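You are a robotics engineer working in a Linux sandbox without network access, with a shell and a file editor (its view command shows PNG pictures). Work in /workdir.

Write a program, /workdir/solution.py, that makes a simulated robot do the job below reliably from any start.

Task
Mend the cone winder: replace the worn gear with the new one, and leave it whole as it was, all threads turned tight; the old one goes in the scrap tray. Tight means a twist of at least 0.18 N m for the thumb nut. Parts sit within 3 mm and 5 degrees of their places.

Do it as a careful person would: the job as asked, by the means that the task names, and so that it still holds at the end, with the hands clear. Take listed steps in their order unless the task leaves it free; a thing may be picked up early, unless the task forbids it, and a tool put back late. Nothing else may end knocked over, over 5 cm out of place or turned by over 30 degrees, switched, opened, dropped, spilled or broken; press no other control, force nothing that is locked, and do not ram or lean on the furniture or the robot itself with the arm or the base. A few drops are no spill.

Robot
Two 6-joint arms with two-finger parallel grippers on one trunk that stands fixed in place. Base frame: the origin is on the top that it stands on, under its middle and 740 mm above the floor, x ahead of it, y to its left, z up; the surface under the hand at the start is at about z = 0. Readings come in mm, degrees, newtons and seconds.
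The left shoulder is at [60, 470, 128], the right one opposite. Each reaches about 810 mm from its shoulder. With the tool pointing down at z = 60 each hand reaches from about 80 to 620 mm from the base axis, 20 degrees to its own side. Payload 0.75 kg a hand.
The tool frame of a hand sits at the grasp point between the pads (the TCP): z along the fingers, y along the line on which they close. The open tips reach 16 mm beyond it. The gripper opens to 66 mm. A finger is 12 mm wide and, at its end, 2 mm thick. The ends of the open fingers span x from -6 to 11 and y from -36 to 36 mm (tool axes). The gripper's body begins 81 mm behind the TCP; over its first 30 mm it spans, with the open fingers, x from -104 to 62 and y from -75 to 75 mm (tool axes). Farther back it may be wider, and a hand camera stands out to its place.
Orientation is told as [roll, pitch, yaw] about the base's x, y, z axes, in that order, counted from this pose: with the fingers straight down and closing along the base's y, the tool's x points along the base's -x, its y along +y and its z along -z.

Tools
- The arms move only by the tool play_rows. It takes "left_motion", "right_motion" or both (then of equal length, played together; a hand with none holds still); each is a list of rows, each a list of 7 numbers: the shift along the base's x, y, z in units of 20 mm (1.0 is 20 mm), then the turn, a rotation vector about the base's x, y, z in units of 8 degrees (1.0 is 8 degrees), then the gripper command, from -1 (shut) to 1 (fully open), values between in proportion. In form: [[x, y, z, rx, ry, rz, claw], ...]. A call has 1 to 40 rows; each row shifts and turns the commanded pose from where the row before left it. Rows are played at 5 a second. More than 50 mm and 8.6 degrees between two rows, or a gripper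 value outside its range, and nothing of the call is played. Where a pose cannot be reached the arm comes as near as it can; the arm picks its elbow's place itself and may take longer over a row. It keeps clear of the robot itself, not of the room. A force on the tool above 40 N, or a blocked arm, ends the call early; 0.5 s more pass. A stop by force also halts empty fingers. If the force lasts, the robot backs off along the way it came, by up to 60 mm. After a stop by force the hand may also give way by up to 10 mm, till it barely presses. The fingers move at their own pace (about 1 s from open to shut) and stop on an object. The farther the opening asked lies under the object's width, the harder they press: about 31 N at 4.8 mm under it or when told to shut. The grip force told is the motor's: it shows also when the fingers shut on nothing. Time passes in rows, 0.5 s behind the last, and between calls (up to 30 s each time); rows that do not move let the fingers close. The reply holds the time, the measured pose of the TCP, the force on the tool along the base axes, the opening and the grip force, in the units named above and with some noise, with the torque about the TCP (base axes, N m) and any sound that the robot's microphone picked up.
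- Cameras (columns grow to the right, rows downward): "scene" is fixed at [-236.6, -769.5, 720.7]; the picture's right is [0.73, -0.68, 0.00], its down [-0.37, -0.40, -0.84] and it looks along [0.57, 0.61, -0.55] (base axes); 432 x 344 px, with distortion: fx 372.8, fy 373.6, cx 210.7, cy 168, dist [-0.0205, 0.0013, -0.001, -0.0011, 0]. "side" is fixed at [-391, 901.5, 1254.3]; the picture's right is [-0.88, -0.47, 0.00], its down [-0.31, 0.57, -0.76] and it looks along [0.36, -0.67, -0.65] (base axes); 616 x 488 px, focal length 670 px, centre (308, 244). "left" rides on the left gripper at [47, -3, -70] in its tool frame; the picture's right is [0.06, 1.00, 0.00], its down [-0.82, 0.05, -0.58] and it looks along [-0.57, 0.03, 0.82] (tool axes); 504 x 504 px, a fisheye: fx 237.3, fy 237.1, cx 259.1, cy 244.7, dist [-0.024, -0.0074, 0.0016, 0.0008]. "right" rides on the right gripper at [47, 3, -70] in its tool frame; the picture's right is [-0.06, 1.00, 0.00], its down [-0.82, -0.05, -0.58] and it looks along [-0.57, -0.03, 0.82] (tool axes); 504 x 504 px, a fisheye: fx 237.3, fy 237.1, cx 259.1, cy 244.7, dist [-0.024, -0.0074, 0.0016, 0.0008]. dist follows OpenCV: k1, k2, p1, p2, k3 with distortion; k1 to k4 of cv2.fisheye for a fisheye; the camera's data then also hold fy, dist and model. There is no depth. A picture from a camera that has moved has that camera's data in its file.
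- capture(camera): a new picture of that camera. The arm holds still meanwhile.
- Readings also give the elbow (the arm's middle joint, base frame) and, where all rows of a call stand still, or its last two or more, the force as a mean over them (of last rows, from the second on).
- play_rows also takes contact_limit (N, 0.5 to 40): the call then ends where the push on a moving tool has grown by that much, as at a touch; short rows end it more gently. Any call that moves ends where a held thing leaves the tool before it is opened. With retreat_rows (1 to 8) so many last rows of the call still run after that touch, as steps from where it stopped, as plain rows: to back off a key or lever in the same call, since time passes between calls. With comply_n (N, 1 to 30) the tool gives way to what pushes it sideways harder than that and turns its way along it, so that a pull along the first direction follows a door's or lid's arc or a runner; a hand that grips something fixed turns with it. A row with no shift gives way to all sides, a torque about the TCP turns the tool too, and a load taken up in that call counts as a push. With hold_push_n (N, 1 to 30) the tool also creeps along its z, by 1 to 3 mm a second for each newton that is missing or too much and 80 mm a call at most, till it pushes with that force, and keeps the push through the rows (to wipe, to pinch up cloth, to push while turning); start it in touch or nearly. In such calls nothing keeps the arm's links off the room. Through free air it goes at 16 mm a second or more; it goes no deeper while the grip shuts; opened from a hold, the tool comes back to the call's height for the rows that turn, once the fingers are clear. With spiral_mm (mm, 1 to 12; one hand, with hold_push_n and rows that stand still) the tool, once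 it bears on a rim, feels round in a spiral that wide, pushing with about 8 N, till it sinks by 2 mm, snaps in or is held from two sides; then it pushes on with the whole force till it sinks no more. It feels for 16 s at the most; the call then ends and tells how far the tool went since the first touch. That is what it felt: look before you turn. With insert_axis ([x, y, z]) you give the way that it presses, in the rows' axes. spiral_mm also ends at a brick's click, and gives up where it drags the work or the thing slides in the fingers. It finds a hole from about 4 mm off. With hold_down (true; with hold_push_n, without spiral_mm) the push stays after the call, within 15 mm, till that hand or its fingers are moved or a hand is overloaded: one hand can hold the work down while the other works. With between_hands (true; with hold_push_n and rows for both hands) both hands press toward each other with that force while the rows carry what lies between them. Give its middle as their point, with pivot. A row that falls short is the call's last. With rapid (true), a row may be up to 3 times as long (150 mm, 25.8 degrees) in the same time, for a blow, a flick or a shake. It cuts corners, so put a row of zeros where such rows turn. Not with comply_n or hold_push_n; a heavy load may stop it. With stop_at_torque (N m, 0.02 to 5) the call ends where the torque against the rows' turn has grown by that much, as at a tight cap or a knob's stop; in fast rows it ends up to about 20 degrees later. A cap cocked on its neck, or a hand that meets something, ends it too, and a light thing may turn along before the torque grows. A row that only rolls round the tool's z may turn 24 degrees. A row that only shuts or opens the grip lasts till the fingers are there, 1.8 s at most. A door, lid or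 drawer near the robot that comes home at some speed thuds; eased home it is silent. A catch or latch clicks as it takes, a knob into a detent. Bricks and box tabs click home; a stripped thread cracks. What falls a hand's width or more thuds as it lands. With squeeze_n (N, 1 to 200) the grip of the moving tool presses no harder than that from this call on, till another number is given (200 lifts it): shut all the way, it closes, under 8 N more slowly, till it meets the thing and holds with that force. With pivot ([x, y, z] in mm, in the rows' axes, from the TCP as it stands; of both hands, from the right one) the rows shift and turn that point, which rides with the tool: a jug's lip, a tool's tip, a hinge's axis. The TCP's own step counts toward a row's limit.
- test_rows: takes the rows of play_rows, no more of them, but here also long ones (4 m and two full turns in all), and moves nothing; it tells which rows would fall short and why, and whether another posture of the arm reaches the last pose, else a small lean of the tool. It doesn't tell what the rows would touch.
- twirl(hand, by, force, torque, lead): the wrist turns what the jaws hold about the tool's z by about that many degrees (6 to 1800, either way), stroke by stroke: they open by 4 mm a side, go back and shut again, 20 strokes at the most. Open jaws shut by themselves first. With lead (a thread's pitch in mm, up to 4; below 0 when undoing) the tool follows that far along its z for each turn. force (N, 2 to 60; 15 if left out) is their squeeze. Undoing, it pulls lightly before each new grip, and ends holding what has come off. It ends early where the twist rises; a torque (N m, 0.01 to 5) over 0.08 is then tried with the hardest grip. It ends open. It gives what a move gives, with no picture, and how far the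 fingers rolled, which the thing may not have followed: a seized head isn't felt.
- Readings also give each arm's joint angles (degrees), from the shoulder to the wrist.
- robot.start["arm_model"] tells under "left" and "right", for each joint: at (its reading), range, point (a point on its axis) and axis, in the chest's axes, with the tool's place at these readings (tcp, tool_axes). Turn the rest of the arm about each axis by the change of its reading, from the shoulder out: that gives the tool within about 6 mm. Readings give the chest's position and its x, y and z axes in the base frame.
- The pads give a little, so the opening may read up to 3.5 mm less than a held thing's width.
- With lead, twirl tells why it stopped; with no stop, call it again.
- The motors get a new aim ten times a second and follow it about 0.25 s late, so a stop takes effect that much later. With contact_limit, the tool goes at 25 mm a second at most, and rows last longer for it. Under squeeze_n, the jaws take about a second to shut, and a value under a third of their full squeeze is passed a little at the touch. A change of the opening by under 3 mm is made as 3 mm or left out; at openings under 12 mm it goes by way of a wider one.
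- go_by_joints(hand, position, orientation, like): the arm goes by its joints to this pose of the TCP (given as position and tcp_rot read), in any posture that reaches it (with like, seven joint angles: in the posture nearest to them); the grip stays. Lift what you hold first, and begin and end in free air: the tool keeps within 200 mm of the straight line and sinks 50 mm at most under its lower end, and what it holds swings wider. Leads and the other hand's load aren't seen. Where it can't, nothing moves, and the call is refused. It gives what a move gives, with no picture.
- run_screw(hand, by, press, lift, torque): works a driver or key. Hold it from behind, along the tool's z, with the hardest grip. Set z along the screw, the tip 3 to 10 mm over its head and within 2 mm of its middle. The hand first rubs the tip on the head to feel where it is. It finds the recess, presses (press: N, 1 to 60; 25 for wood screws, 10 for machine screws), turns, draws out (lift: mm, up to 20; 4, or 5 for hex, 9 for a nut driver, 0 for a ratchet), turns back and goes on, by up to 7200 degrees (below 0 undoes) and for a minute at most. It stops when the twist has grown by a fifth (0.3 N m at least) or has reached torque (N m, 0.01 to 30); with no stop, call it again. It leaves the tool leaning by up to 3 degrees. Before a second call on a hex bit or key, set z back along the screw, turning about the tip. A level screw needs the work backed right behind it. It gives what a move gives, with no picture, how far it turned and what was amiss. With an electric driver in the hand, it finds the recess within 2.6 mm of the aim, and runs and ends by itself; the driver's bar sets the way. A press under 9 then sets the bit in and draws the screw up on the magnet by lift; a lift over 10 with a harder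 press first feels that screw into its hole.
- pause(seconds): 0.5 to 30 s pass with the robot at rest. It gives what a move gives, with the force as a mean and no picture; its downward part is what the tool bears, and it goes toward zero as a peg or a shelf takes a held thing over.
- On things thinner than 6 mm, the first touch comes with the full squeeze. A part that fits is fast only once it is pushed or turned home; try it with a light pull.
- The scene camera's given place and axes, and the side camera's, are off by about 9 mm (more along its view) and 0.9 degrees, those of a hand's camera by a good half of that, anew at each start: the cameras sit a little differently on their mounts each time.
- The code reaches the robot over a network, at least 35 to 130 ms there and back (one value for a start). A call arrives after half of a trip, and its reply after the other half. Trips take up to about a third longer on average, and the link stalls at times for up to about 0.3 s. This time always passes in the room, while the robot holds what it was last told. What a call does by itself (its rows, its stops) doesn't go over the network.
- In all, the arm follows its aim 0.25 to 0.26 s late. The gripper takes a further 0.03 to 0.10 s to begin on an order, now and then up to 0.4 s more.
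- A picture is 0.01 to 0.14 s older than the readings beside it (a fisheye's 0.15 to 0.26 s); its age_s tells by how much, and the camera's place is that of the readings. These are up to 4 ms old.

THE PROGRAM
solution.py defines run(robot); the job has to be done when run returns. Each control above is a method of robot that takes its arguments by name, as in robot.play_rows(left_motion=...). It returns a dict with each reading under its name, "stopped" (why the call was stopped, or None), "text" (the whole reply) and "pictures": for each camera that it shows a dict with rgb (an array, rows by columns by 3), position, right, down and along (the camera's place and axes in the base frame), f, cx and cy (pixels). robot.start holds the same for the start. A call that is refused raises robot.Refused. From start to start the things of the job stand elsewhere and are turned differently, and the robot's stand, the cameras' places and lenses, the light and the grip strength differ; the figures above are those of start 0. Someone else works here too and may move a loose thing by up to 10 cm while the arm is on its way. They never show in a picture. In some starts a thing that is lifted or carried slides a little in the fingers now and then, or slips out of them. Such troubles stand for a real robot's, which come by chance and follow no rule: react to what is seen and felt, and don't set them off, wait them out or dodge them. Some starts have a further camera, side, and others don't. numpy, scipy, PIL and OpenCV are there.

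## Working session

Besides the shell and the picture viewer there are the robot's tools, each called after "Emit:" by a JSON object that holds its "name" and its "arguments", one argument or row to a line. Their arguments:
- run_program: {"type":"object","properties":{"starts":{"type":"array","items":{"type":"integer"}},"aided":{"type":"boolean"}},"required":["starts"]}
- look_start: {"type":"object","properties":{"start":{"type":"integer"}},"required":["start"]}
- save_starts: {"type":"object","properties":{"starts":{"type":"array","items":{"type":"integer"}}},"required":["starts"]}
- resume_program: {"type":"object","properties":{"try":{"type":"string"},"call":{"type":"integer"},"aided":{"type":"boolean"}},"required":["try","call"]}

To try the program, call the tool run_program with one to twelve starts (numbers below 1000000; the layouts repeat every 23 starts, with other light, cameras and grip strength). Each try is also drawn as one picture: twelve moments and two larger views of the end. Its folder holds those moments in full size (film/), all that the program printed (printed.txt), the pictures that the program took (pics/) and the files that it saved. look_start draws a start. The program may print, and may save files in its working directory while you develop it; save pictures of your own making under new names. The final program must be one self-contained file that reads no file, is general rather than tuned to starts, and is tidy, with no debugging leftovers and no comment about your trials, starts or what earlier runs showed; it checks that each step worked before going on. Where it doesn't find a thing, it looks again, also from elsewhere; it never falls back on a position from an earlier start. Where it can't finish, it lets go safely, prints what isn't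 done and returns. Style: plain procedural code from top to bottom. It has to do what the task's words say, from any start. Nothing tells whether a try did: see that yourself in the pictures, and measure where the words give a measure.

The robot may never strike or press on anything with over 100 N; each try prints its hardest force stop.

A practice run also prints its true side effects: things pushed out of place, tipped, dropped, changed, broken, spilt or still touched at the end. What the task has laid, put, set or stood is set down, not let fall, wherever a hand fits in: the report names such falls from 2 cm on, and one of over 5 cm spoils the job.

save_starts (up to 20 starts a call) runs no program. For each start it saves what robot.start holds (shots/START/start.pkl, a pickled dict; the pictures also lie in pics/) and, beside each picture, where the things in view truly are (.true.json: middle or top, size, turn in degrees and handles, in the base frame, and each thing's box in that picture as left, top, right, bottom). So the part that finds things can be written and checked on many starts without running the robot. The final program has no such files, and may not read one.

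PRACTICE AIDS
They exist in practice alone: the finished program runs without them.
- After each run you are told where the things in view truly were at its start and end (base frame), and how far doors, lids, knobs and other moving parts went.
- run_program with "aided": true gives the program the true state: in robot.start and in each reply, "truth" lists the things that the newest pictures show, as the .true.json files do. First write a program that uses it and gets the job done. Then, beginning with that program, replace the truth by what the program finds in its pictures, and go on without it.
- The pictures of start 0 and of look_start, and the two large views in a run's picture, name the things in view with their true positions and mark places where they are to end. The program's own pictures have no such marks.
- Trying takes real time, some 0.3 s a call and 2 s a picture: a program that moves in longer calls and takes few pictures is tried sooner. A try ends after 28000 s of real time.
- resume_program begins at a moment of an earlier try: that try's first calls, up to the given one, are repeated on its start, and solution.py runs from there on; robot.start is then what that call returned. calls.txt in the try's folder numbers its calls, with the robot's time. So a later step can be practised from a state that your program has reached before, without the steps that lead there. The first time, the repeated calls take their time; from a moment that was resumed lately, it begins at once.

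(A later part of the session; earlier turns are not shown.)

```bash
cd /workdir && cat dev/p2*.py dev/p3*.py
```

```text
# ---------------------------------------------------------------- the winder, its parts and the fingers
# The room's frame has its origin on the table under the winder's middle pin as it stands at first; y runs along the
# row of gears towards the crank, z is up. A part's own frame has its origin on its axis, in its underside.

MAT_Z = 11.0
DRIVE_Y, SPINDLE_Y = 72.0, -50.0


def shaft_shape(y, gear_radius):
    return [turned("black", [(gear_radius, 32), (gear_radius, 40)], y, trust=0),
            turned("black", [(11, 40), (11, 56)], y),
            turned("black", [(5, 56), (5, 82.5)], y, trust=0),
            turned("steel", [(5.1, 82.5), (3.5, 84)], y, step=1)]


def gear_shape(paint, teeth=0):
    solids = [turned(paint, [(11, 8), (11, 24)])]
    solids += [turned("hole", [(4.2, z), (4.2, z + 0.05)], step=1) for z in (-0.05, 24)]
    if not teeth:
        return solids + [turned(paint, [(32.5, 0), (32.5, 8)], sides=64, trust=0.3)]
    tooth = np.array([(29, -2.2, 0), (34, -0.85, 0), (34, 0.85, 0), (29, 2.2, 0)])
    rings = [apply(pose(turn=(0, 0, angle)), tooth) for angle in np.arange(teeth) * 360 / teeth]
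    solids += [solid(paint, [ring, ring + 8 * Z], step=2) for ring in rings]
    return solids + [turned(paint, [(29.5, 0), (29.5, 8)], sides=64, trust=0)]


def tray_shape(half, corner):
    floor = slab("red", (0, 0), (half, half), corner, [(1.5, 0), (0, 4)])
    outer = floor["corners"][24:][[0, 2, 3, 5] + 6 * np.arange(4)[:, None]].reshape(-1, 3)
    inner = outer * (1 - 4 / half, 1 - 4 / half, 1)
    rings = np.stack([outer, np.roll(outer, -1, 0), np.roll(inner, -1, 0), inner], 1)
    return [floor] + [solid("red", [ring, ring + 18 * Z]) for ring in rings]


SHAPES = {
    "board": [slab("mat", (64.9, -80.0), (139.0, 359.2), 0.1, [(0, 10.6), (0, 10.9)], step=5)],
    "base": [slab("teal", (0, 20), (52, 121.4), 15, [(0, 16.4), (0.7, 27.9), (1.2, 29), (2.3, 29.5)]),
             slab("shade", (0, 20), (51.7, 121.1), 15, [(0, 12), (0, 16.4)], trust=0),
             slab("teal", (0, 127.5), (15.6, 6.6), 2, [(0, 30), (0, 56), (1, 57)]),
             slab("teal", (0, -87.5), (15.6, 6.6), 2, [(0, 30), (0, 56), (1, 57)]),
             turned("steel", [(3.9, 30), (3.9, 77), (3, 78)], trust=0),
             *shaft_shape(DRIVE_Y, 42), *shaft_shape(SPINDLE_Y, 20)],
    "worn gear": gear_shape("yellow"),
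    "new gear": gear_shape("white"),
    "bridge": [slab("steel", (0, 20), (15, 116), 0.1, [(0, -0.2), (0, 10)]),
               *[turned("hole", [(r, z), (r, z + 0.05)], y, step=1)
                 for r, y in ((5.55, SPINDLE_Y), (4.7, 0), (5.55, DRIVE_Y)) for z in (-0.25, 10)]],
    "nut": [turned("brass", [(8.4, 0), (8.4, 5.2)]),
            turned("brass", [(12.9, 5.2), (13.4, 5.7), (13.4, 15.3), (12.4, 16.3)], sides=64),
            *[turned("hole", [(4, z), (4, z + 0.05)], step=1, trust=0.3) for z in (-0.05, 16.3)]],
    "head": [turned("cream", [(22.5, 0), (23.2, 0.7), (23.2, 3), (22.5, 3.7)]),
             turned("cream", [(18.2, 3.7), (18.19, 15), (12.65, 65.3), (8.4, 70)])],
    "crank": [turned("red", [(12.3, 0), (13, 0.7), (13, 24.7), (12.3, 25.4)]),
              slab("red", (0, 23.3), (7.6, 23.3), 2, [(0, 18.1), (0, 23.7)]),
              turned("black", [(4.3, 24), (7.9, 32), (8.45, 49.7), (4.65, 54)], 38.1)],
    "tray": tray_shape(51.8, 11.5),
}
ROUND = ("worn gear", "new gear", "nut", "head")
TOOTHED = {"worn gear": gear_shape("yellow", 32), "new gear": gear_shape("white", 32)}
SEATS = {
    "worn gear": pose((0, 0, 32)), "new gear": pose((0, 0, 32)), "bridge": pose((0, 0, 57)), "nut": pose((0, 0, 67)),
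    "head": pose((0, SPINDLE_Y, 69)), "crank": pose((0, DRIVE_Y, 69)),
}
CORNERS = {name: np.concatenate([s["corners"] for s in solids]) for name, solids in SHAPES.items()}
FILLINGS = {name: filling(SHAPES[name]) for name in [*SEATS, "tray"]}
ENTRIES = {"worn gear": 46, "new gear": 46, "bridge": 21, "nut": 11, "head": 15, "crank": 15}  # the pin's end over each seat
LOOSE = {"nut": 7.0, "head": 5.0, "crank": 3.0}  # how high over its seat a part rests when it is not made fast
ALL_ROUND = range(0, 360, 20)
GEAR_RESTS = [((0, 0, 0), [0]), ((180, 0, 0), [0]), ((144, 0, 0), range(0, 360, 30))]
RESTS = {  # the tilts at which a part can lie, the upright one first, each with the turns that look different
    "worn gear": GEAR_RESTS, "new gear": GEAR_RESTS, "tray": [((0, 0, 0), range(0, 90, 10))],
    "bridge": [((0, 0, 0), range(0, 180, 6)), ((0, 90, 0), range(0, 180, 4))],
    "nut": [((0, 0, 0), [0]), ((180, 0, 0), [0]), ((90, 0, 0), range(0, 360, 30)), ((48, 0, 0), range(0, 360, 30))],
    "head": [((0, 0, 0), [0]), ((99.7, 0, 0), ALL_ROUND)],
    "crank": [((-29, 0, 0), ALL_ROUND), ((-10.7, 89.4, 0), ALL_ROUND), ((-10.7, -89.4, 0), ALL_ROUND)],
}
SURROUNDINGS = [  # the table, and the room to be left for the leaflet and the other things beyond the board
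    slab("wood", (0, 0), (900, 900), 0.1, [(0, -50), (0, 0)], step=1e4),
    solid("white", [[(x, -650, z), (430, -650, z), (430, -195, z), (x, -195, z)]
                    for x, z in ((222, 0), (390, 275))], step=1e4),
    slab("white", (250, 450), (200, 148), 0.1, [(0, 0), (0, 122)], step=1e4),
]
TRUNK = [  # the robot's own foot and its pole, which leans back, in the base frame
    turned("black", [(48, 0), (48, 85)], sides=12, step=1e4),
    solid("black", [[(x + 25 * a, 25 * b, z) for a, b in ((1, 1), (-1, 1), (-1, -1), (1, -1))]
                    for x, z in ((0, 85), (-130, 480))], step=1e4),
]


def finger_shape(width):
    """Both fingers and the gripper's body in the tool's frame. Only the tapered ends are exact."""
    solids = []
    for side in (1, -1):
        def ring(z, back, front, inner, outer):
            low, high = sorted([side * (width / 2 + inner), side * (width / 2 + outer)])
            return [[back, low, z], [front, low, z], [front, high, z], [back, high, z]]

        solids += [
            solid("finger", [ring(-24, -15.4, 16.5, 3.8, 19.2), ring(16, -1.35, 8.55, 0, 1.6)], step=1),
            solid("finger", [ring(-85, -38, 30, 6, 36), ring(-24, -15.4, 16.5, 3.8, 19.2)], step=10, trust=0),
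            solid("finger", [ring(-55, 0, 31, 6, 32), ring(-42, 0, 33, 5, 30), ring(-33, 0, 26, 4.5, 26)], step=10, trust=0),
        ]
    body = slab("finger", (-32, 0), (72, 75), 0.1, [(0, -260), (0, -78)], step=1e3, trust=0)
    camera = slab("finger", (50, 0), (20, 25), 0.1, [(0, -95), (0, -55)], step=1e3, trust=0)
    return solids + [body, camera]


# ---------------------------------------------------------------- the arms

HANDS = ("left", "right")
DOWN = np.diag([-1.0, 1.0, -1.0, 1.0])
JOINTS = [0, 1, 3, 4, 5, 6]
POSTURES = np.array([[-90, -90, 22, -80, 10, -180], [180, 120, 170, 80, 170, 180]])  # the joint angles that are used
ELBOW_UP = np.array([60.0, 25, 70, 0, 85, 60])
STIFFNESS = np.array([2.6, 5.0, 6.0, 0.9, 1.4, 0.4])  # N m for each degree more

session = {}  # the robot, its last reply and what has been learnt so far
arms = {}
parts = {}  # for each thing whose place is known: what it is on, and its pose on that


class Unfinished(Exception):
    """A step of the job could not be done."""


class Mishap(Unfinished):
    """A step went wrong in a way that another attempt may mend."""


def down(position, yaw=0.0, pitch=0.0):
    """The pose of a hand that points down."""
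    return pose(position, (0, 0, yaw)) @ pose(turn=(0, pitch, 0)) @ DOWN


def reading(hand, name):
    return np.array(session["reply"][f"{hand}_{name}"], float)


def read_pose(hand):
    T = pose(reading(hand, "position"))
    T[:3, :3] = Rotation.from_euler("xyz", reading(hand, "tcp_rot"), degrees=True).as_matrix()
    return T @ DOWN


def chain(hand, q):
    """The tool's pose at these joint angles, and how it changes with each."""
    arm, T, axes, points = arms[hand], np.eye(4), [], []
    turns = Rotation.from_rotvec(arm["axes"] * (q - arm["at"])[:, None], degrees=True).as_matrix()
    for axis, point, R in zip(arm["axes"], arm["points"], turns):
        axes.append(T[:3, :3] @ axis)
        points.append(apply(T, point))
        T = T @ np.r_[np.c_[R, point - R @ point], [[0, 0, 0, 1]]]
    T = T @ arm["tool"]
    return T, np.r_[np.radians(np.cross(axes, T[:3, 3] - points)).T, np.transpose(axes)]


def solve(hand, goal, q, damping=0.02):
    """The joint angles near q that bring the tool to the goal."""
    weights = np.array([1, 1, 1, 3, 3, 3.0])
    for _ in range(12):
        T, J = chain(hand, q)
        J = J * weights[:, None]
        step = np.linalg.solve(J.T @ J + damping * np.eye(6), J.T @ (gap(T, goal) * weights))
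        q = q + step / max(1.0, np.abs(step).max() / 15)
        if np.abs(step).max() < 0.003:
            break
    return q


def set_up_arm(hand):
    start = session["reply"]
    model, chest = start["arm_model"][hand], np.array(start["chest position"])
    tool = pose(chest + model["tcp"])
    tool[:3, :3] = Rotation.from_matrix(np.transpose(model["tool_axes"])).as_matrix()
    at, mount = np.array(model["at"])[JOINTS], inv(read_pose(hand)) @ camera_pose(start["pictures"][hand])
    arms[hand] = {
        "range": np.clip(np.array(model["range"])[JOINTS].T + [[3], [-3]], *POSTURES),
        "at": at, "axes": unit(np.array(model["axis"])[JOINTS]), "points": np.array(model["point"])[JOINTS] + chest,
        "tool": tool, "q": at, "aim": at.copy(), "rows": 0, "claw": 1.0, "lessons": np.zeros(6),
        "sag": np.array([0, 0, -0.4, 0, 0, 0.1]), "friction": np.array([0.15, 0.3, 0.42, 0.15, 0.18, 0.2]),
        "spin": np.sign(np.array(model["axis"][-1]) @ tool[:3, 2]),
        "mount": mount, "given mount": mount, "finger mount": mount,
    }


def use(tool, **arguments):
    """Calls one of the robot's tools and takes in the readings."""
    session["reply"] = getattr(session["robot"], tool)(**arguments)
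    session["snaps"] += "snap" in session["reply"]["text"]
    for hand in HANDS:
        arms[hand]["q"] = solve(hand, read_pose(hand), reading(hand, "joint angles")[JOINTS])
    return session["reply"]


def pose_at(hand, q):
    """Where in the room the hand truly is when its joints read q."""
    return arms[hand]["frame"] @ chain(hand, q + arms[hand]["offsets"])[0]


def hand_pose(hand):
    return pose_at(hand, arms[hand]["q"])


def joints_for(hand, goal, near):
    arm = arms[hand]
    return solve(hand, inv(arm["frame"]) @ goal, near + arm["offsets"]) - arm["offsets"]


def posture(hand, goal):
    """The joint angles for a pose in the room with the elbow up, or None where the arm has none."""
    arm, q = arms[hand], ELBOW_UP.copy()
    for _ in range(2):
        seen = (inv(pose_at(hand, q)) @ goal)[:3, 0]
        q[5] = wrapped(q[5] + arm["spin"] * np.degrees(np.arctan2(seen[1], seen[0])))
        q = joints_for(hand, goal, q)
    q[5] = wrapped(q[5])
    miss = gap(pose_at(hand, q), goal)
    return q if size(miss) < 0.5 and (q > arm["range"][0]).all() and (q < arm["range"][1]).all() else None


def row_of(hand, step):
    return [*(np.array(step[:3]) / 20), *(np.array(step[3:]) / 8), arms[hand]["claw"]]


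def play(hand, rows, **options):
    for first in range(0, len(rows), 40):
        reply = use("play_rows", **{hand + "_motion": np.array(rows[first:first + 40], float).tolist()}, **options)
        if reply["stopped"] or "out of reach" in reply["text"]:
            return reply["stopped"] or "out of reach"
    return None


def leads(hand, q):
    """By how many degrees each joint's aim has to lead it: to bear the arm's weight, and to overcome its friction."""
    load = abs(np.degrees(chain(hand, q)[1][2, 1])) * np.eye(6)[1]
    return arms[hand]["sag"] - 0.003 * load, arms[hand]["friction"] + 0.0018 * load


def aim_at(hand, aims, most=8.4, **options):
    """Sends the joints' aims through these angles. Returns why the arm was stopped, if it was."""
    arm, rows = arms[hand], []
    poses = [chain(hand, aim)[0] for aim in [arm["aim"], *aims]]
    for before, after in zip(poses, poses[1:]):
        step = gap(before, after)
        pieces = int(max(size(step[:3]) / 48, size(step[3:]) / most)) + 1
        rows += [row_of(hand, step / pieces)] * pieces
    stopped = play(hand, rows, **options)
    arm["aim"], arm["rows"] = (arm["q"], np.inf) if stopped else (aims[-1], arm["rows"] + len(rows))
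    return stopped


def steer(hand, path, free=True, force=(0, 0, 0), **options):
    """Takes the arm through these joint angles, one set a row, building up this force (N) along the way.

    A joint that is to move is led by its friction, one that is to stand is not. Moves in free air teach the leads.
    """
    arm, aims = arms[hand], []
    first, mark, heading = arm["q"], arm["q"], np.zeros(6)
    torques = np.degrees(chain(hand, first + arm["offsets"])[1][:3]).T @ (np.array(force) @ arm["frame"][:3, :3]) / 1000
    for number, q in enumerate(path):
        going = np.abs(q - mark) > 0.08
        heading, mark = np.where(going, np.sign(q - mark), heading), np.where(going, q, mark)
        sag, friction = leads(hand, q)
        aims.append(q + sag + heading * friction + torques / STIFFNESS * (number + 1) / len(path))
    stopped = aim_at(hand, aims, **options)
    if free and not stopped:
        telling = heading * (path[-1] - [first, *path][max(len(path) - 3, 0)]) > 0.6
        arm["lessons"] += telling
        lesson = telling * np.clip(path[-1] - arm["q"], -0.7, 0.7) * np.maximum(0.1, 1 / (arm["lessons"] + 3))
        arm["sag"], arm["friction"] = arm["sag"] + lesson, np.maximum(arm["friction"] + 0.3 * heading * lesson, 0.05)
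    return stopped


def follow(hand, poses, **options):
    check_hold(hand)
    path = [arms[hand]["q"]]
    for goal in poses:
        path.append(joints_for(hand, goal, path[-1]))
        if size(gap(pose_at(hand, path[-1]), goal)) > 2 or abs(path[-1][5]) > 174:
            raise Mishap(f"the way is out of the {hand} arm's reach")
    return steer(hand, path[1:], **options)


def line(hand, start, goal, speed):
    """Poses along the straight way, at most speed mm apart and closer at both ends. The wrist keeps to its range."""
    step, rolls = gap(start, goal), np.zeros(2)
    if size(step[3:]) > 8:
        ends = [posture(hand, T) for T in (start, goal)]
        rolls = arms[hand]["spin"] * np.array([arms[hand]["q"][5] if q is None else q[5] for q in ends])
        start = start @ pose(turn=-rolls[0] * Z)
        step = gap(start, goal @ pose(turn=-rolls[1] * Z))
    count = max(size(step[:3]) / speed, (size(step[3:]) + abs(rolls[1] - rolls[0])) / 6)
    if count <= 1:
        return [goal]
    share = np.linspace(0, 1, int(np.ceil(1.25 * count)) + 2)[1:]
    share -= 0.25 * np.sin(2 * np.pi * share) / (2 * np.pi)
    return [moved(start, step * s) @ pose(turn=(rolls[0] + s * (rolls[1] - rolls[0])) * Z) for s in share]


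def go(hand, *goals, speed=28.0):
    """Moves through free air, by way of each goal in turn."""
    path, start = [], hand_pose(hand)
    for goal in goals:
        path += line(hand, start, goal, speed)
        start = goal
    stopped = follow(hand, path)
    if stopped:
        raise Mishap(f"the {hand} arm was stopped on its way ({stopped})")


def levers(hand, at):
    """Where a point of the tool's frame is, and how each joint shifts it and turns the tool, for each degree."""
    arm = arms[hand]
    T, J = chain(hand, arm["q"] + arm["offsets"])
    R = arm["frame"][:3, :3]
    swings = np.cross(np.radians(J[3:].T), T[:3, :3] @ at).T
    return apply(arm["frame"] @ T, at), np.r_[R @ (J[:3] + swings), R @ J[3:]]


def sink(hand, depth):
    """Lowers the hand by the shoulder alone. Friction locks the other joints, so it does not stray sideways."""
    arm, step = arms[hand], -depth / levers(hand, np.zeros(3))[1][2, 1]
    sag, friction = leads(hand, arm["q"])
    aims = np.tile(arm["aim"], (int(abs(depth) / 2.5) + 2, 1))
    aims[:, 1] = arm["q"][1] + sag[1] + np.sign(step) * friction[1] + np.linspace(0, step, len(aims) + 1)[1:]
    stopped = aim_at(hand, aims)
    if stopped:
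        raise Mishap(f"the {hand} arm was stopped ({stopped})")


def trim(hand, goal, at, short=0.0, across=0.45, along=1.3, about=1.5):
    """Brings a point of the tool's frame to its place at the goal, or so many mm short of it on the shoulder's arc.

    The shoulder sets the height and the wrist the rest. The joints stick and then jump by a mm or more, so a joint
    that is a little off backs away and comes again, till the point is near enough. Its misses teach the leads, unless
    something is in the way.
    """
    arm, used, back_off = arms[hand], [1, 3, 4, 5], np.array([0, 0.8, 0, 0.8, 0.9, 1.0])
    planned, idle, first_sag, stuck = joints_for(hand, goal, arm["q"]), back_off == 0, arm["sag"], 0
    for attempt in range(24):
        point, J = levers(hand, at)
        miss = np.r_[apply(goal, at) - point, gap(hand_pose(hand), goal)[5]]
        step = np.zeros(6)
        step[used] = np.linalg.solve(J[np.ix_([0, 1, 2, 5], used)], miss)
        step[1] += short / J[2, 1]
        errors = np.linalg.norm(J[:3], axis=0) * np.abs(step) / (1 + 0.04 * attempt)
        astray, askew = size(errors[3:5]) > across, abs(miss[3]) / (1 + 0.04 * attempt) > about
        wanted = np.r_[0, errors[1] > along, 0, astray & (errors[3:5] > 0.6 * across), askew]
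        if attempt and not wanted.any():
            log("trim", attempt, errors[[1, 3, 4]], miss)
            return
        stuck = stuck + 1 if step[1] * J[2, 1] < -3.5 else 0
        if stuck > 4:
            break
        target, heading = np.where(idle, planned, arm["q"] + wanted * step), wanted * np.sign(step)
        near = heading * (np.abs(step) < back_off)
        if near[1]:
            heading[1] = near[1] = np.sign(-J[2, 1])
        sag, friction = leads(hand, target)
        before, there = target + sag - near * (back_off + friction), target + sag + heading * friction
        stopped = aim_at(hand, [before, before, there, there] * int(wanted.any()) + [target + sag])
        if stopped:
            raise Mishap(f"the {hand} arm was stopped ({stopped})")
        arm["sag"] = arm["sag"] + (0.15 * wanted + 0.08 * idle) * np.clip(target - arm["q"], -0.5, 0.5)
    arm["sag"] = first_sag
    log("trim failed", errors, miss)


def arrive(hand, goal, at, short=0.0, **limits):
    """Comes down on a pose from just above it, finely."""
    q = joints_for(hand, goal, arms[hand]["q"])
    q[1] += (short + 6) / levers(hand, at)[1][2, 1]
    above = pose_at(hand, q)
    if hand_pose(hand)[2, 3] > above[2, 3] + 14:
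        go(hand, raised(above, 9), speed=16)
    for _ in range(3):
        go(hand, above, speed=5)
        miss = gap(hand_pose(hand), above)
        if size(miss[:2]) < 3 and size(miss[3:]) < 1.2:
            break
    trim(hand, goal, at, short, **limits)


def set_opening(hand, width):
    arms[hand]["claw"] = float(np.clip(width / 33 - 1, -1, 1))
    play(hand, [row_of(hand, np.zeros(6))])
    return float(reading(hand, "width"))


def swing(hand, goal):
    """Goes through free air by the joints. After that the commanded pose is known exactly."""
    arm = arms[hand]
    q = joints_for(hand, goal, arm["q"])
    aim = q + leads(hand, q)[0]
    T = chain(hand, aim)[0]
    orientation = Rotation.from_matrix((T @ DOWN)[:3, :3]).as_euler("xyz", degrees=True)
    use("go_by_joints", hand=hand, position=T[:3, 3].tolist(), orientation=orientation.tolist(),
        like=np.insert(aim, 2, 0).tolist())
    arm["aim"], arm["rows"] = aim, 0


def relax(hand):
    """Lets the arm rest where it is, pushing on nothing."""
    steer(hand, [arms[hand]["q"]], free=False)


def roll(hand, angle, speed=20.0, **options):
    """Turns the wrist's last joint alone; above 0 is clockwise, seen from behind the hand."""
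    arm = arms[hand]
    turns = np.linspace(0, arm["spin"] * angle, int(np.ceil(abs(angle) / speed)) + 1)[1:]
    return aim_at(hand, [arm["aim"] + turn * np.eye(6)[5] for turn in turns], 24, **options)


def twist(hand, angle, centre, **options):
    """Like roll, but about a line through this point of the tool's frame, which the wrist keeps in its place."""
    arm, (point, J), aims = arms[hand], levers(hand, centre), []
    for turn in np.linspace(0, arm["spin"] * angle, int(np.ceil(abs(angle) / 8.25)) + 1)[1:]:
        step = turn * np.eye(6)[5]
        step[3:5] = np.linalg.solve(J[:2, 3:5], (point - apply(pose_at(hand, arm["q"] + step), centre))[:2])
        aims.append(arm["aim"] + step)
    return aim_at(hand, aims, **options)
```

```bash
cd /workdir && cat dev/p4*.py
```

```text
# ---------------------------------------------------------------- seeing where the hands and the parts are


def prepare(pic):
    pic = dict(pic)
    pic["image"] = pic["rgb"].astype(np.float32)
    return pic


def project_any(pic, points):
    """Pixels of points in the frame of any camera, and whether they are in its picture."""
    if pic.get("model") == "fisheye":
        pixels = project(pic, points)
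        return pixels, in_view(pic, pixels, 3)
    flat = points[..., :2] / np.maximum(points[..., 2:], 1)
    flat = flat * (1 + pic.get("dist", [0])[0] * np.minimum((flat ** 2).sum(-1, keepdims=True), 2))
    pixels = flat * [pic["f"], pic.get("fy", pic["f"])] + [pic["cx"], pic["cy"]]
    return pixels, (pixels > 0).all(-1) & (pixels < np.array(pic["rgb"].shape[1::-1]) - 1).all(-1)


def guess_winder(pictures, around, span, yaws):
    """The pose in the base frame at which the winder's teal base and red crank best match the pictures."""
    inner = [(x, y, 30) for x in (-46, -38, 38, 46) for y in range(-90, 135, 14) if abs(x) > 40 or abs(y + 55) < 25]
    outer = [(x, y, 22) for x in (-62, 62) for y in range(-90, 135, 14)]
    outer += [(x, y, 22) for x in range(-40, 41, 16) for y in (-113, 153)]
    crank = [(0, y, 94) for y in (66, 72, 78, 90, 98)]
    points = np.array(inner + outer + crank, float)
    offsets = np.arange(-span, span + 1, 6.0)
    shifts = np.stack(np.meshgrid(offsets, offsets, [0.0]), -1).reshape(-1, 1, 3)
    scores = np.zeros((len(yaws), len(shifts)))
    for pic in pictures:
        tone = tones(cv2.GaussianBlur(pic["rgb"], (0, 0), 1.0))
        teal = np.clip((-tone[..., 1] - 0.25) / 0.2, 0, 1) * (np.abs(tone[..., 2]) < 0.25)
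        red = np.clip((tone[..., 1] - 0.45) / 0.25, 0, 1)
        maps = [cv2.GaussianBlur(m.astype(np.float32), (0, 0), blur) for m, blur in ((teal, 2), (red, 4))]
        for number, yaw in enumerate(yaws):
            placed = apply(around @ pose(turn=(0, 0, yaw)), points) + shifts
            pixels, seen = project_any(pic, apply(inv(camera_pose(pic)), placed))
            teal, red = [sample(m, pixels) * seen for m in maps]
            scores[number] += teal[:, :len(inner)].mean(1) - teal[:, len(inner):-len(crank)].mean(1)
            scores[number] += 0.3 * red[:, -len(crank):].mean(1)
    number, best = np.unravel_index(scores.argmax(), scores.shape)
    return moved(around @ pose(turn=(0, 0, yaws[number])), shifts[best, 0])


def snap(hand):
    """A picture from a hand's camera, with the room's pose in it as the arm's joints tell it."""
    time.sleep(0.4)  # a picture is older than the readings beside it, so the arm has to stand for a moment
    reply = session["robot"].capture(camera=hand)
    pic = prepare(reply["pictures"][hand])
    pic["hand"], pic["tool"] = hand, inv(arms[hand]["mount"])
    pic["fingers"] = finger_shape(float(reading(hand, "width")))
    arms[hand]["q"] = solve(hand, camera_pose(pic) @ inv(arms[hand]["given mount"]), arms[hand]["q"])
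    pic["room"] = pic["tool"] @ inv(hand_pose(hand))
    return pic


def frame_of(holder):
    """The pose in the room of what a part can be on: the room itself, a hand or another part."""
    if holder == "room":
        return np.eye(4)
    return hand_pose(holder) if holder in HANDS else frame_of(parts[holder]["on"]) @ parts[holder]["pose"]


def note(name, holder, T):
    """Remembers that a part is on this holder, at pose T in the room."""
    parts[name] = {"on": holder, "pose": inv(frame_of(holder)) @ T}


def other(hand):
    return HANDS[1 - HANDS.index(hand)]


def scene_of(pic):
    """What a picture is expected to show."""
    hand = pic["hand"]
    scene = {name: (SHAPES[name], pic["room"] @ frame_of(name)) for name in parts}
    scene.update({name: (SHAPES[name], pic["tool"] @ part["pose"]) for name, part in parts.items() if part["on"] == hand})
    scene[hand] = (pic["fingers"], pic["tool"])
    scene[other(hand)] = (finger_shape(float(reading(other(hand), "width"))), pic["room"] @ hand_pose(other(hand)))
    return scene


def modelled(hand, q, errors):
    """The hand's pose as its camera would tell it, given the errors of the joints' readings, of the arm's place and
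    of the camera's mount; and how that pose changes with each error."""
    frame = moved(arms[hand]["first frame"], errors[6:12])
    T, J = chain(hand, q + errors[:6])
    T, R, one, nil = frame @ T, frame[:3, :3], np.eye(3), np.zeros((3, 3))
    lever = np.radians(np.cross(one, T[:3, 3] - frame[:3, 3])).T
    J = np.block([[R @ J[:3], one, lever, T[:3, :3], nil], [R @ J[3:], nil, one, nil, T[:3, :3]]])
    return T @ pose(errors[12:15], errors[15:]), J


def calibrate():
    """Finds both arms' errors and the winder's place on the board from all sightings so far, by a Kalman filter."""
    spread = [2, 2, 2, 3.5, 3, 2.5, 50, 50, 3, 0.3, 0.3, 5, 0.4, 0.3, 0.4, 0.4, 0.4, 0.3]
    places = {"left": slice(3, 21), "right": slice(21, 39)}
    for _ in range(3):
        known, state, doubt = session["errors"], np.zeros(39), np.diag(np.r_[0.4, 0.4, 0.1, spread, spread] ** 2)
        for hand, q, seen, base, noise, drift in session["sightings"]:
            doubt[:3, :3] += drift ** 2 * np.diag([1, 1, 0.2])
            doubt[places[hand], places[hand]][:6, :6] += 0.008 ** 2 * np.eye(6)
            G = np.zeros((9, 39))
            G[:3, :3] = np.eye(3)
            T, G[3:, places[hand]] = modelled(hand, q, known[places[hand]])
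            miss = np.r_[base - known[:3], gap(T, seen)] - G @ (state - known)
            expected = G @ doubt @ G.T
            oddness = max(1.0, miss @ np.linalg.solve(expected + noise, miss) / 20)
            gain = doubt @ G.T @ inv(expected + oddness * noise)
            state, doubt = state + gain @ miss, doubt - gain @ G @ doubt
        session["errors"] = state
    parts["base"]["pose"] = pose((*state[:2], 0), state[2] * Z)
    for hand, place in places.items():
        arm, errors = arms[hand], state[place]
        arm["offsets"], arm["frame"] = errors[:6], moved(arm["first frame"], errors[6:12])
        arm["mount"] = pose(errors[12:15], errors[15:]) @ arm["finger mount"]


# What a picture tells: whether it could be placed at all, how many points of the winder's outline fit and their share
# of all, the camera's pose in the room, the winder's x, y and yaw, and the covariance of these.
Sight = namedtuple("Sight", "placed count share camera base doubt")


def sight(pic, guess, reaches, spread, base_spread):
    """Fits the board and the winder to a picture, starting from a guess of the winder's pose."""
    hand, scene = pic["hand"], scene_of(pic)
    winder = ["base"] + [name for name in parts if place_of(name) == "base"]
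    scene.update({name: (SHAPES[name], pic["room"] @ guess @ inv(frame_of("base")) @ frame_of(name)) for name in winder})
    outside = [name for name in scene if name != hand and place_of(name) != hand]
    movers = [(winder, pic["room"] @ pose(guess[:3, 3]), base_spread * np.array([1, 1, 0, 0, 0, 0.5])),
              (outside, pic["room"] @ pose(hand_pose(hand)[:3, 3]), spread)]
    winder = [name for name in winder if name not in TOOTHED]
    scene, quality, doubt = fit(pic, scene, ["board"] + winder, movers, reaches, set(winder[1:]) - session["untouched"])
    count, share = tally(quality, "board", *winder)
    camera = inv(scene["board"][1])
    base = gap(np.eye(4), camera @ scene["base"][1])[[0, 1, 5]]
    log("look", hand, " ".join(f"{n[:2]}{c}/{s}" for n, (c, s) in quality.items()), gap(hand_pose(hand), camera @ pic["tool"]), hand_pose(hand)[:3, 3].round(), base, session["errors"][:3])
    return Sight(count >= 80 and share >= 0.55, *tally(quality, *winder), camera, base, doubt)


def shows_winder(seen):
    return seen.placed and seen.count >= 40 and seen.share >= 0.55


def learn_from(pic, seen):
    """Learns from a sight where the hand and the winder truly are. Returns whether the winder is clearly seen."""
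    hand = pic["hand"]
    if seen.placed:
        signs, floor = np.r_[np.ones(3), -np.ones(6)], np.array([0.3, 0.3, 0.1, 0.25, 0.25, 0.25, 0.06, 0.06, 0.04])
        noise = seen.doubt * np.outer(signs, signs) + np.diag(floor ** 2)
        shift = seen.base - session["errors"][:3]
        pushed = shows_winder(seen) and shift @ np.linalg.solve(noise[:3, :3], shift) > 16
        sighted, drift = seen.camera @ inv(arms[hand]["finger mount"]), 30 + size(shift) if pushed else session["drift"]
        session["sightings"].append((hand, arms[hand]["q"], sighted, seen.base, noise, drift))
        session["drift"] = 0.03
        calibrate()
        pic["tool"] = inv(arms[hand]["mount"])
        pic["room"] = pic["tool"] @ inv(hand_pose(hand))
    return shows_winder(seen)


def best_sight(pic):
    """The best fit of the winder: where it should be, slid along its length (which shows least), or farther off."""
    known = frame_of("base")
    best = sight(pic, known, (6, 3, 2, 2), (3, 3, 3, 0.7, 0.7, 0.7), 1.5)
    if best.share < 0.85 and len(outline(pic, scene_of(pic), ["base"])["points"]) > 80:
        guesses = [known @ pose(slide * Y) for slide in (0, -8, 8)]
        if not shows_winder(best):
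            camera = dict(zip(("right", "down", "along", "position"), inv(pic["room"])[:3].T))
            guesses.append(guess_winder([{**pic, **camera}], known, 108, np.arange(-40, 41, 4)))
        for guess in guesses:
            seen = sight(pic, guess, (20, 14, 10, 6, 3, 2), (1, 1, 1, 0.3, 0.3, 0.3), 10)
            if shows_winder(seen) and seen.share > best.share + 0.08 and seen.count > best.count + 15:
                best = seen
    return best


def look(hand):
    """Takes a picture and learns from it."""
    pic, before = snap(hand), frame_of("base")
    learn_from(pic, best_sight(pic))
    keep(pic)
    if size(gap(before, frame_of("base"))) > 10:
        raise Mishap("the winder has moved")
    return pic


def fit_fingers(pic):
    """Finds the dark fingers' outline wherever the camera may sit. Returns the share of it that fits, and the tool's
    pose in the camera's frame."""
    hand, given = pic["hand"], inv(arms[pic["hand"]]["given mount"])
    backdrop = ([slab("mat", (0, 0), (3000, 3000), 1, [(0, 200), (0, 210)], step=1e4, trust=0)], given)
    edge = outline(pic, {hand: (pic["fingers"], given), "backdrop": backdrop}, [hand])
    level, out = tones(cv2.GaussianBlur(pic["image"], (0, 0), 1.0))[..., 0], 2.5 * edge["normal"][::2]
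    across, guesses, fits = np.stack(np.meshgrid(range(-15, 16), range(-15, 16), [0]), -1).reshape(-1, 1, 3), [], []
    for turn in (-1.6, -0.8, 0, 0.8, 1.6):
        for depth in range(-34, 35):
            T = pose(depth * Z, turn * Z) @ given
            pixels = project(pic, apply(T, edge["points"][::2]) + across)
            scores = np.clip((sample(level, pixels + out) - sample(level, pixels - out)) / 0.3, -1, 1).mean(1)
            guesses.append((scores.max(), moved(T, across[scores.argmax(), 0])))
    for score, T in sorted(guesses, key=lambda guess: -guess[0])[:20]:
        movers = [([hand], T, (6, 6, 6, 0.3, 0.3, 0.3)), ([hand], np.eye(4), (0, 0, 0, 0, 0, 4))]
        scene, quality, _ = fit(pic, {hand: (pic["fingers"], T), "backdrop": backdrop}, [hand], movers, (5, 3, 2, 2))
        fits.append((score, tally(quality, hand)[1], scene[hand][1]))
    return max(fits, key=lambda found: found[0] + found[1])[1:]


def find_mount(hand, view):
    """Finds how the camera sits on the hand. Pictures from several turns of the hand are laid over each other, which
    blurs all but the fingers."""
    images = []
    for turn in (40, 0, -40, -80, 20, 70):
        go(hand, view @ pose(turn=turn * Z))
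        pic = snap(hand)
        keep(pic)
        images.append(pic["image"])
        if len(images) >= 3:
            share, T = fit_fingers({**pic, "image": np.mean(images, axis=0)})
            log("mount", hand, round(share, 2), gap(inv(arms[hand]["given mount"]), T))
            if share > 0.95:
                break
    if share < 0.75:
        raise Mishap(f"the {hand} camera does not see the fingers")
    arms[hand]["mount"] = arms[hand]["finger mount"] = inv(T)


def get_bearings(hand, views):
    """Calibrates a hand's camera and its arm from pictures of the winder at these poses."""
    arm, found = arms[hand], 0
    swing(hand, views[0])
    find_mount(hand, views[0])
    for view in views:
        go(hand, view)
        pic = snap(hand)
        if found:
            found += learn_from(pic, sight(pic, frame_of("base"), (14, 8, 4, 2, 2), (8, 8, 8, 2, 2, 2), 0.5))
            continue
        frame, winder = arm["frame"], guess_winder([pic], inv(arm["first frame"]), 66, np.arange(-10, 11, 2.5))
        arm["frame"] = inv(winder) @ camera_pose(pic) @ inv(arm["mount"]) @ inv(chain(hand, arm["q"])[0])
        pic["room"] = pic["tool"] @ inv(hand_pose(hand))
        found = int(learn_from(pic, sight(pic, frame_of("base"), (20, 14, 10, 6, 3, 2), (20, 20, 20, 4, 4, 4), 0.5)))
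        arm["frame"] = arm["frame"] if found else frame
    if found < 2:
        raise Mishap(f"the {hand} camera did not find the winder")


# ---------------------------------------------------------------- finding the loose parts


def tooth_phase(pic, T):
    """The turn about its axis that puts the teeth of a gear at pose T (camera's frame) on those in the picture."""
    a = np.radians(np.arange(0, 360, 1.0))
    ring = apply(T, np.c_[32 * np.cos(a), 32 * np.sin(a), np.full(360, 8.0)])
    level = tones(sample(pic["image"], project(pic, ring)[None]))[0, :, 0]
    return np.degrees(np.angle(((level - level.mean()) * np.exp(32j * a)).sum())) / 32


def refit(pic, name, guess, about, spread, reaches=(6, 3, 2, 2)):
    """Fits a part near a guess of its pose. spread is in the axes of the frame about; both are given in the room.

    Returns how many points of its outline fit, their share of all, and its pose.
    """
    scene, frame = scene_of(pic), pic["room"] @ about
    scene[name] = (SHAPES[name], pic["room"] @ guess)
    scene, quality, _ = fit(pic, scene, [name], [([name], frame, spread)], reaches)
    if name in TOOTHED:
        T = scene[name][1] @ pose(turn=tooth_phase(pic, scene[name][1]) * Z)
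        scene[name] = (TOOTHED[name], T)
        scene, quality, _ = fit(pic, scene, [name], [([name], T, (0, 0, 0, 0, 0, 3)), ([name], frame, spread)], (3, 2, 2))
    return (*tally(quality, name), inv(pic["room"]) @ scene[name][1])


def middle_of(name, T):
    return apply(T, (CORNERS[name].min(0) + CORNERS[name].max(0)) / 2)


def place_of(name):
    """What a part is on, or None while it is not known where it is."""
    return parts[name]["on"] if name in parts else None


def load_of(hand):
    return next((name for name in parts if place_of(name) == hand), None)


def lose(name):
    session["last seen"][name] = middle_of(name, frame_of(name))[:2]
    del parts[name]


def off_seat(name, T):
    """The shift and the turn by which a part at pose T is off its place on the winder; a round part's own turn aside."""
    seat = frame_of("base") @ SEATS[name]
    if name in ROUND:
        return np.r_[T[:3, 3] - seat[:3, 3], angle_between(T[:3, 2], Z), 0, 0]
    return gap(seat, T)


def ground_near(place, name):
    """A function that gives the height of what a part would lie on, at points near a place."""
    span = np.ptp(CORNERS[name], axis=0).max() * 0.6 + 20
    steps, eye = np.arange(-span, span, 2.0), np.r_[place[:2], 5000]
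    scene = {thing: (SHAPES[thing], pose(-eye) @ frame_of(thing))
             for thing in parts if thing != name and place_of(thing) not in HANDS}
    directions = unit(np.stack(np.meshgrid(steps, steps, [-5000.0], indexing="ij"), -1).reshape(-1, 3))
    heights = np.maximum(0, 5000 + directions[:, 2] * cast(scene, directions)[0]).reshape(len(steps), -1)

    def ground(points):
        cells = np.clip(np.round((points[..., :2] - place[:2] + span) / 2), 0, len(steps) - 1).astype(int)
        return heights[cells[..., 0], cells[..., 1]]

    return ground


LEANS = np.array([pose(turn=(x, y, 0)) for x in range(-21, 22, 3) for y in range(-21, 22, 3)])


def resting(name, place, turn, ground, scale=1.0):
    """The pose of a part that lies with its middle over a place, turned so; on uneven ground it leans.

    With a scale under or over 1, it is taken to miss or to touch what is just at its edge.
    """
    T = turn @ pose(-middle_of(name, np.eye(4)))
    points = apply(T, FILLINGS[name])
    heights = (ground(scale * points + np.r_[place[:2], 0]) - LEANS[:, 2, :3] @ points.T).max(1)
    best = (heights + 20 * (1 - LEANS[:, 2, 2])).argmin()
    return pose((*place[:2], heights[best])) @ LEANS[best] @ T


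def fit_lying(pic, name, guess, reaches=(8, 4, 2, 2), slack=4):
    """Fits a part that lies about. One that lies on level ground is taken to stay on it."""
    middle, corners = middle_of(name, guess), apply(guess, CORNERS[name])
    level = np.abs(ground_near(middle, name)(corners) - corners[:, 2].min()).max() < 1.5 and name not in TOOTHED
    spread = (slack, slack, 0.4, 0.3, 0.3, slack) if level else (slack, slack, 3, 6, 6, slack)
    return refit(pic, name, guess, pose(middle), spread, reaches)


def fit_seated(pic, name, yaw=0.0, height=0.0):
    """Fits a part on its pin or shaft."""
    guess = frame_of("base") @ SEATS[name] @ pose(height * Z, yaw * Z)
    return refit(pic, name, guess, guess, (0.7, 0.7, 4, 1.5, 1.5, 0.5 if name == "bridge" else 8), (10, 6, 3, 2, 2))


def fit_bridge(pic, guess):
    """Fits the bridge near a guess. Its long edges fit about as well when it is rolled round them, slid along them or
    turned end for end, so it is left to its holes and its ends to tell. Its two faces look alike: the top is taken to
    be the one that faces up, or else away from the winder."""
    middle, scene, fits = pose(middle_of("bridge", np.eye(4))), scene_of(pic), []

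    def clarity(T):
        edge = outline(pic, {**scene, "bridge": (SHAPES["bridge"], pic["room"] @ T)}, ["bridge"])
        return find_edges(pic, edge, 6)[1].sum() / (len(edge["points"]) + 20) if len(edge["points"]) else 0

    def loosely(T):
        return refit(pic, "bridge", T, T @ middle, (15, 8, 15, 8, 10, 6), (12, 8, 6, 4, 3, 2, 2))

    for roll in (0, 40, -40, 20, -20, 60, -60, 80, -80):
        if all(share < 0.94 for _, share, _ in fits):
            T = guess @ middle @ pose(turn=roll * Y)
            T = refit(pic, "bridge", T @ inv(middle), T, (8, 0.1, 8, 6, 3, 6), (14, 8, 4, 2))[2] @ middle
            slid = [T @ pose(slide * Y, yaw * Z) @ inv(middle) for slide in range(-72, 73, 6) for yaw in (0, 180)]
            fits += [loosely(loosely(T)[2]) for T in sorted(slid, key=clarity)[-2:]]
    count, share, T = max(fits, key=lambda found: found[0] * found[1] ** 3)
    _, _, top, place = (inv(frame_of("base")) @ T @ middle)[:3].T
    upside_down = top[2] + 0.5 * top[0] * np.sign(place[0]) < 0
    return count, share, T @ middle @ pose(turn=180 * upside_down * Y) @ inv(middle)


def rather_flat(pic, count, share, T):
    """A fit of the bridge, or one that lies flat if that is as good: its sides mirror the ground, so it can seem rolled."""
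    place = middle_of("bridge", T)
    flat = fit_lying(pic, "bridge", resting("bridge", place, pose(turn=yaw_of(T) * Z), ground_near(place, "bridge"), 0.85))
    return flat if flat[1] > share - 0.05 else (count, share, T)


def convincing(name, count, share):
    return count >= 20 and share >= {"worn gear": 0.38, "tray": 0.5, "bridge": 0.7}.get(name, 0.55)


def confirm(pic, name):
    """Whether a part still lies where it was. If so, its pose is brought up to date; if not, it counts as lost."""
    count, share, T = fit_lying(pic, name, frame_of(name))
    if share < 0.85:
        nudged = fit_bridge(pic, T) if name == "bridge" else fit_lying(pic, name, frame_of(name), (20, 14, 8, 4, 2, 2), 10)
        log("nudged", name, count, round(share, 2), nudged[0], round(nudged[1], 2), gap(T, nudged[2]))
        count, share, T = nudged if nudged[1] > share + 0.12 and nudged[0] > count else (count, share, T)
    if name == "bridge":
        count, share, T = rather_flat(pic, count, share, T)
    log("confirm", name, count, round(share, 2), T[:3, 3], T[:3, 2] * 57.3, gap(frame_of(name), T))
    note(name, "room", T) if convincing(name, count, share) else lose(name)
    return name in parts


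def likeness_to(pic, name):
    """For every second pixel: its ray, how much its colour is the part's rather than that of what is known to be there,
    and the point of what is known that it would show."""
    rows, cols = pic["rgb"].shape[:2]
    pixels = np.stack(np.meshgrid(np.arange(0, cols, 2.0), np.arange(0, rows, 2.0)), -1)
    directions, camera = rays(pic, pixels), inv(pic["room"])
    depth, paint, thing = [a.reshape(pixels.shape[:2]) for a in cast(scene_of(pic), directions.reshape(-1, 3))]
    odd = tones(cv2.GaussianBlur(pic["image"], (0, 0), 0.8)[::2, ::2]) - PAINT_TONES[paint]
    odd -= np.median(odd[thing == "board"], axis=0) if (thing == "board").sum() > 500 else 0
    contrast = PAINT_TONES[SHAPES[name][0]["paint"]] - PAINT_TONES[paint]
    strength = np.maximum((contrast ** 2).sum(-1), 0.02)
    along = (odd * contrast).sum(-1) / strength
    astray = np.sqrt(((odd - along[..., None] * contrast) ** 2).sum(-1) / strength)
    likeness = np.clip(np.minimum(along, 1.2) - 0.5 * astray, 0, 1) * in_view(pic, pixels, 4) * ~np.isin(thing, HANDS)
    ways = directions @ camera[:3, :3].T
    fall = np.maximum(-ways[..., 2], 0.05)
    depth = np.minimum(depth, camera[2, 3] / fall) - np.ptp(CORNERS[name], axis=0).min() / 2 / fall
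    return directions, likeness.astype(np.float32), camera[:3, 3] + ways * depth[..., None]


def guesses_for(pic, name, around, radius):
    """Poses in which a part would cover patches of its colour, with how well each does, the best first."""
    directions, likeness, places = likeness_to(pic, name)
    camera, extent = inv(pic["room"]), np.ptp(CORNERS[name], axis=0)
    blur = 0.15 * np.median(extent) * pic["f"] / camera[2, 3]
    smooth = cv2.GaussianBlur(likeness, (0, 0), blur) - 0.7 * cv2.GaussianBlur(likeness, (0, 0), 3 * blur)
    peaks = (smooth == cv2.dilate(smooth, np.ones((15, 15)))) & (smooth > 0.08)
    peaks &= np.linalg.norm(places[..., :2] - around, axis=-1) < radius
    guesses = []
    for row, col in sorted(np.argwhere(peaks), key=lambda peak: -smooth[tuple(peak)])[:4]:
        place = places[row, col]
        ground = ground_near(place, name)
        width = min(int(0.75 * extent.max() * pic["f"] / size(place - camera[:3, 3]) / 2) + 3, 90)
        patch = np.pad(likeness, 2 * width)[row:row + 4 * width + 1, col:col + 4 * width + 1]
        window = np.pad(directions, [(width, width), (width, width), (0, 0)], "edge")
        window = window[row:row + 2 * width + 1, col:col + 2 * width + 1]
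        for tilt, yaws in RESTS[name]:
            for yaw in yaws:
                turn = pose(turn=yaw * Z) @ pose(turn=tilt)
                T = resting(name, place, turn, ground)
                paints = cast({name: (SHAPES[name], pic["room"] @ T)}, window.reshape(-1, 3))[1]
                template = (paints == SHAPES[name][0]["paint"]).reshape(window.shape[:2]).astype(np.float32)
                if 0 < template.mean() < 1:
                    _, score, _, best = cv2.minMaxLoc(cv2.matchTemplate(patch, template, cv2.TM_CCOEFF_NORMED))
                    middle = middle_of(name, T)
                    pixel = project(pic, apply(pic["room"], middle)) + 2.0 * (np.array(best) - width)
                    way = camera[:3, :3] @ rays(pic, pixel)
                    guesses.append((score, camera[:3, 3] + way * (middle[2] - camera[2, 3]) / min(way[2], -0.05), turn))
    poses = []
    for score, place, turn in sorted([guess for guess in guesses if guess[0] > 0.45], key=lambda guess: -guess[0])[:8]:
        free, touching = [resting(name, place, turn, ground_near(place, name), scale) for scale in (0.85, 1.15)]
        poses += [(score, free)] + [(score, touching)] * (size(gap(free, touching)) > 2)
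    return poses


def search(pic, name, around, radius=160):
    """Looks for a part by its colour and its outline, in every way that it can lie, within a radius of a place.

    Returns whether it is there beyond doubt, what it is on and its pose, or None if nothing is like it.
    """
    if name in SEATS and name in session["last seen"] and size((frame_of("base") @ SEATS[name])[:2, 3] - around) < 60:
        yaws, heights = ALL_ROUND if name == "crank" else [0], {0, LOOSE.get(name, 0)}
        fits = [fit_seated(pic, name, yaw, height) for yaw in yaws for height in heights]
        count, share, T = max(fits, key=lambda found: found[1] * min(found[0], 40))
        log("search seat", name, count, round(share, 2), off_seat(name, T))
        if convincing(name, count, share - 0.1):
            return True, "base", T
    fits = []
    for score, guess in guesses_for(pic, name, around, radius):
        count, share, T = fit_lying(pic, name, guess, (10, 8, 6, 4, 2, 2), 10)
        log("search", name, round(score, 2), middle_of(name, guess), guess[2, :3], count, round(share, 2), middle_of(name, T), T[2, :3])
        fits.append((convincing(name, count, share), score + share, T))
    if not fits:
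        return None
    sure, _, T = max(fits, key=lambda found: found[:2])
    if name == "bridge":
        count, share, T = rather_flat(pic, *fit_bridge(pic, T))
        sure = convincing(name, count, share - 0.1)
        log("slid", count, share, middle_of(name, T), T[:3, 1], T[:3, 2])
    return sure, "room", T
```

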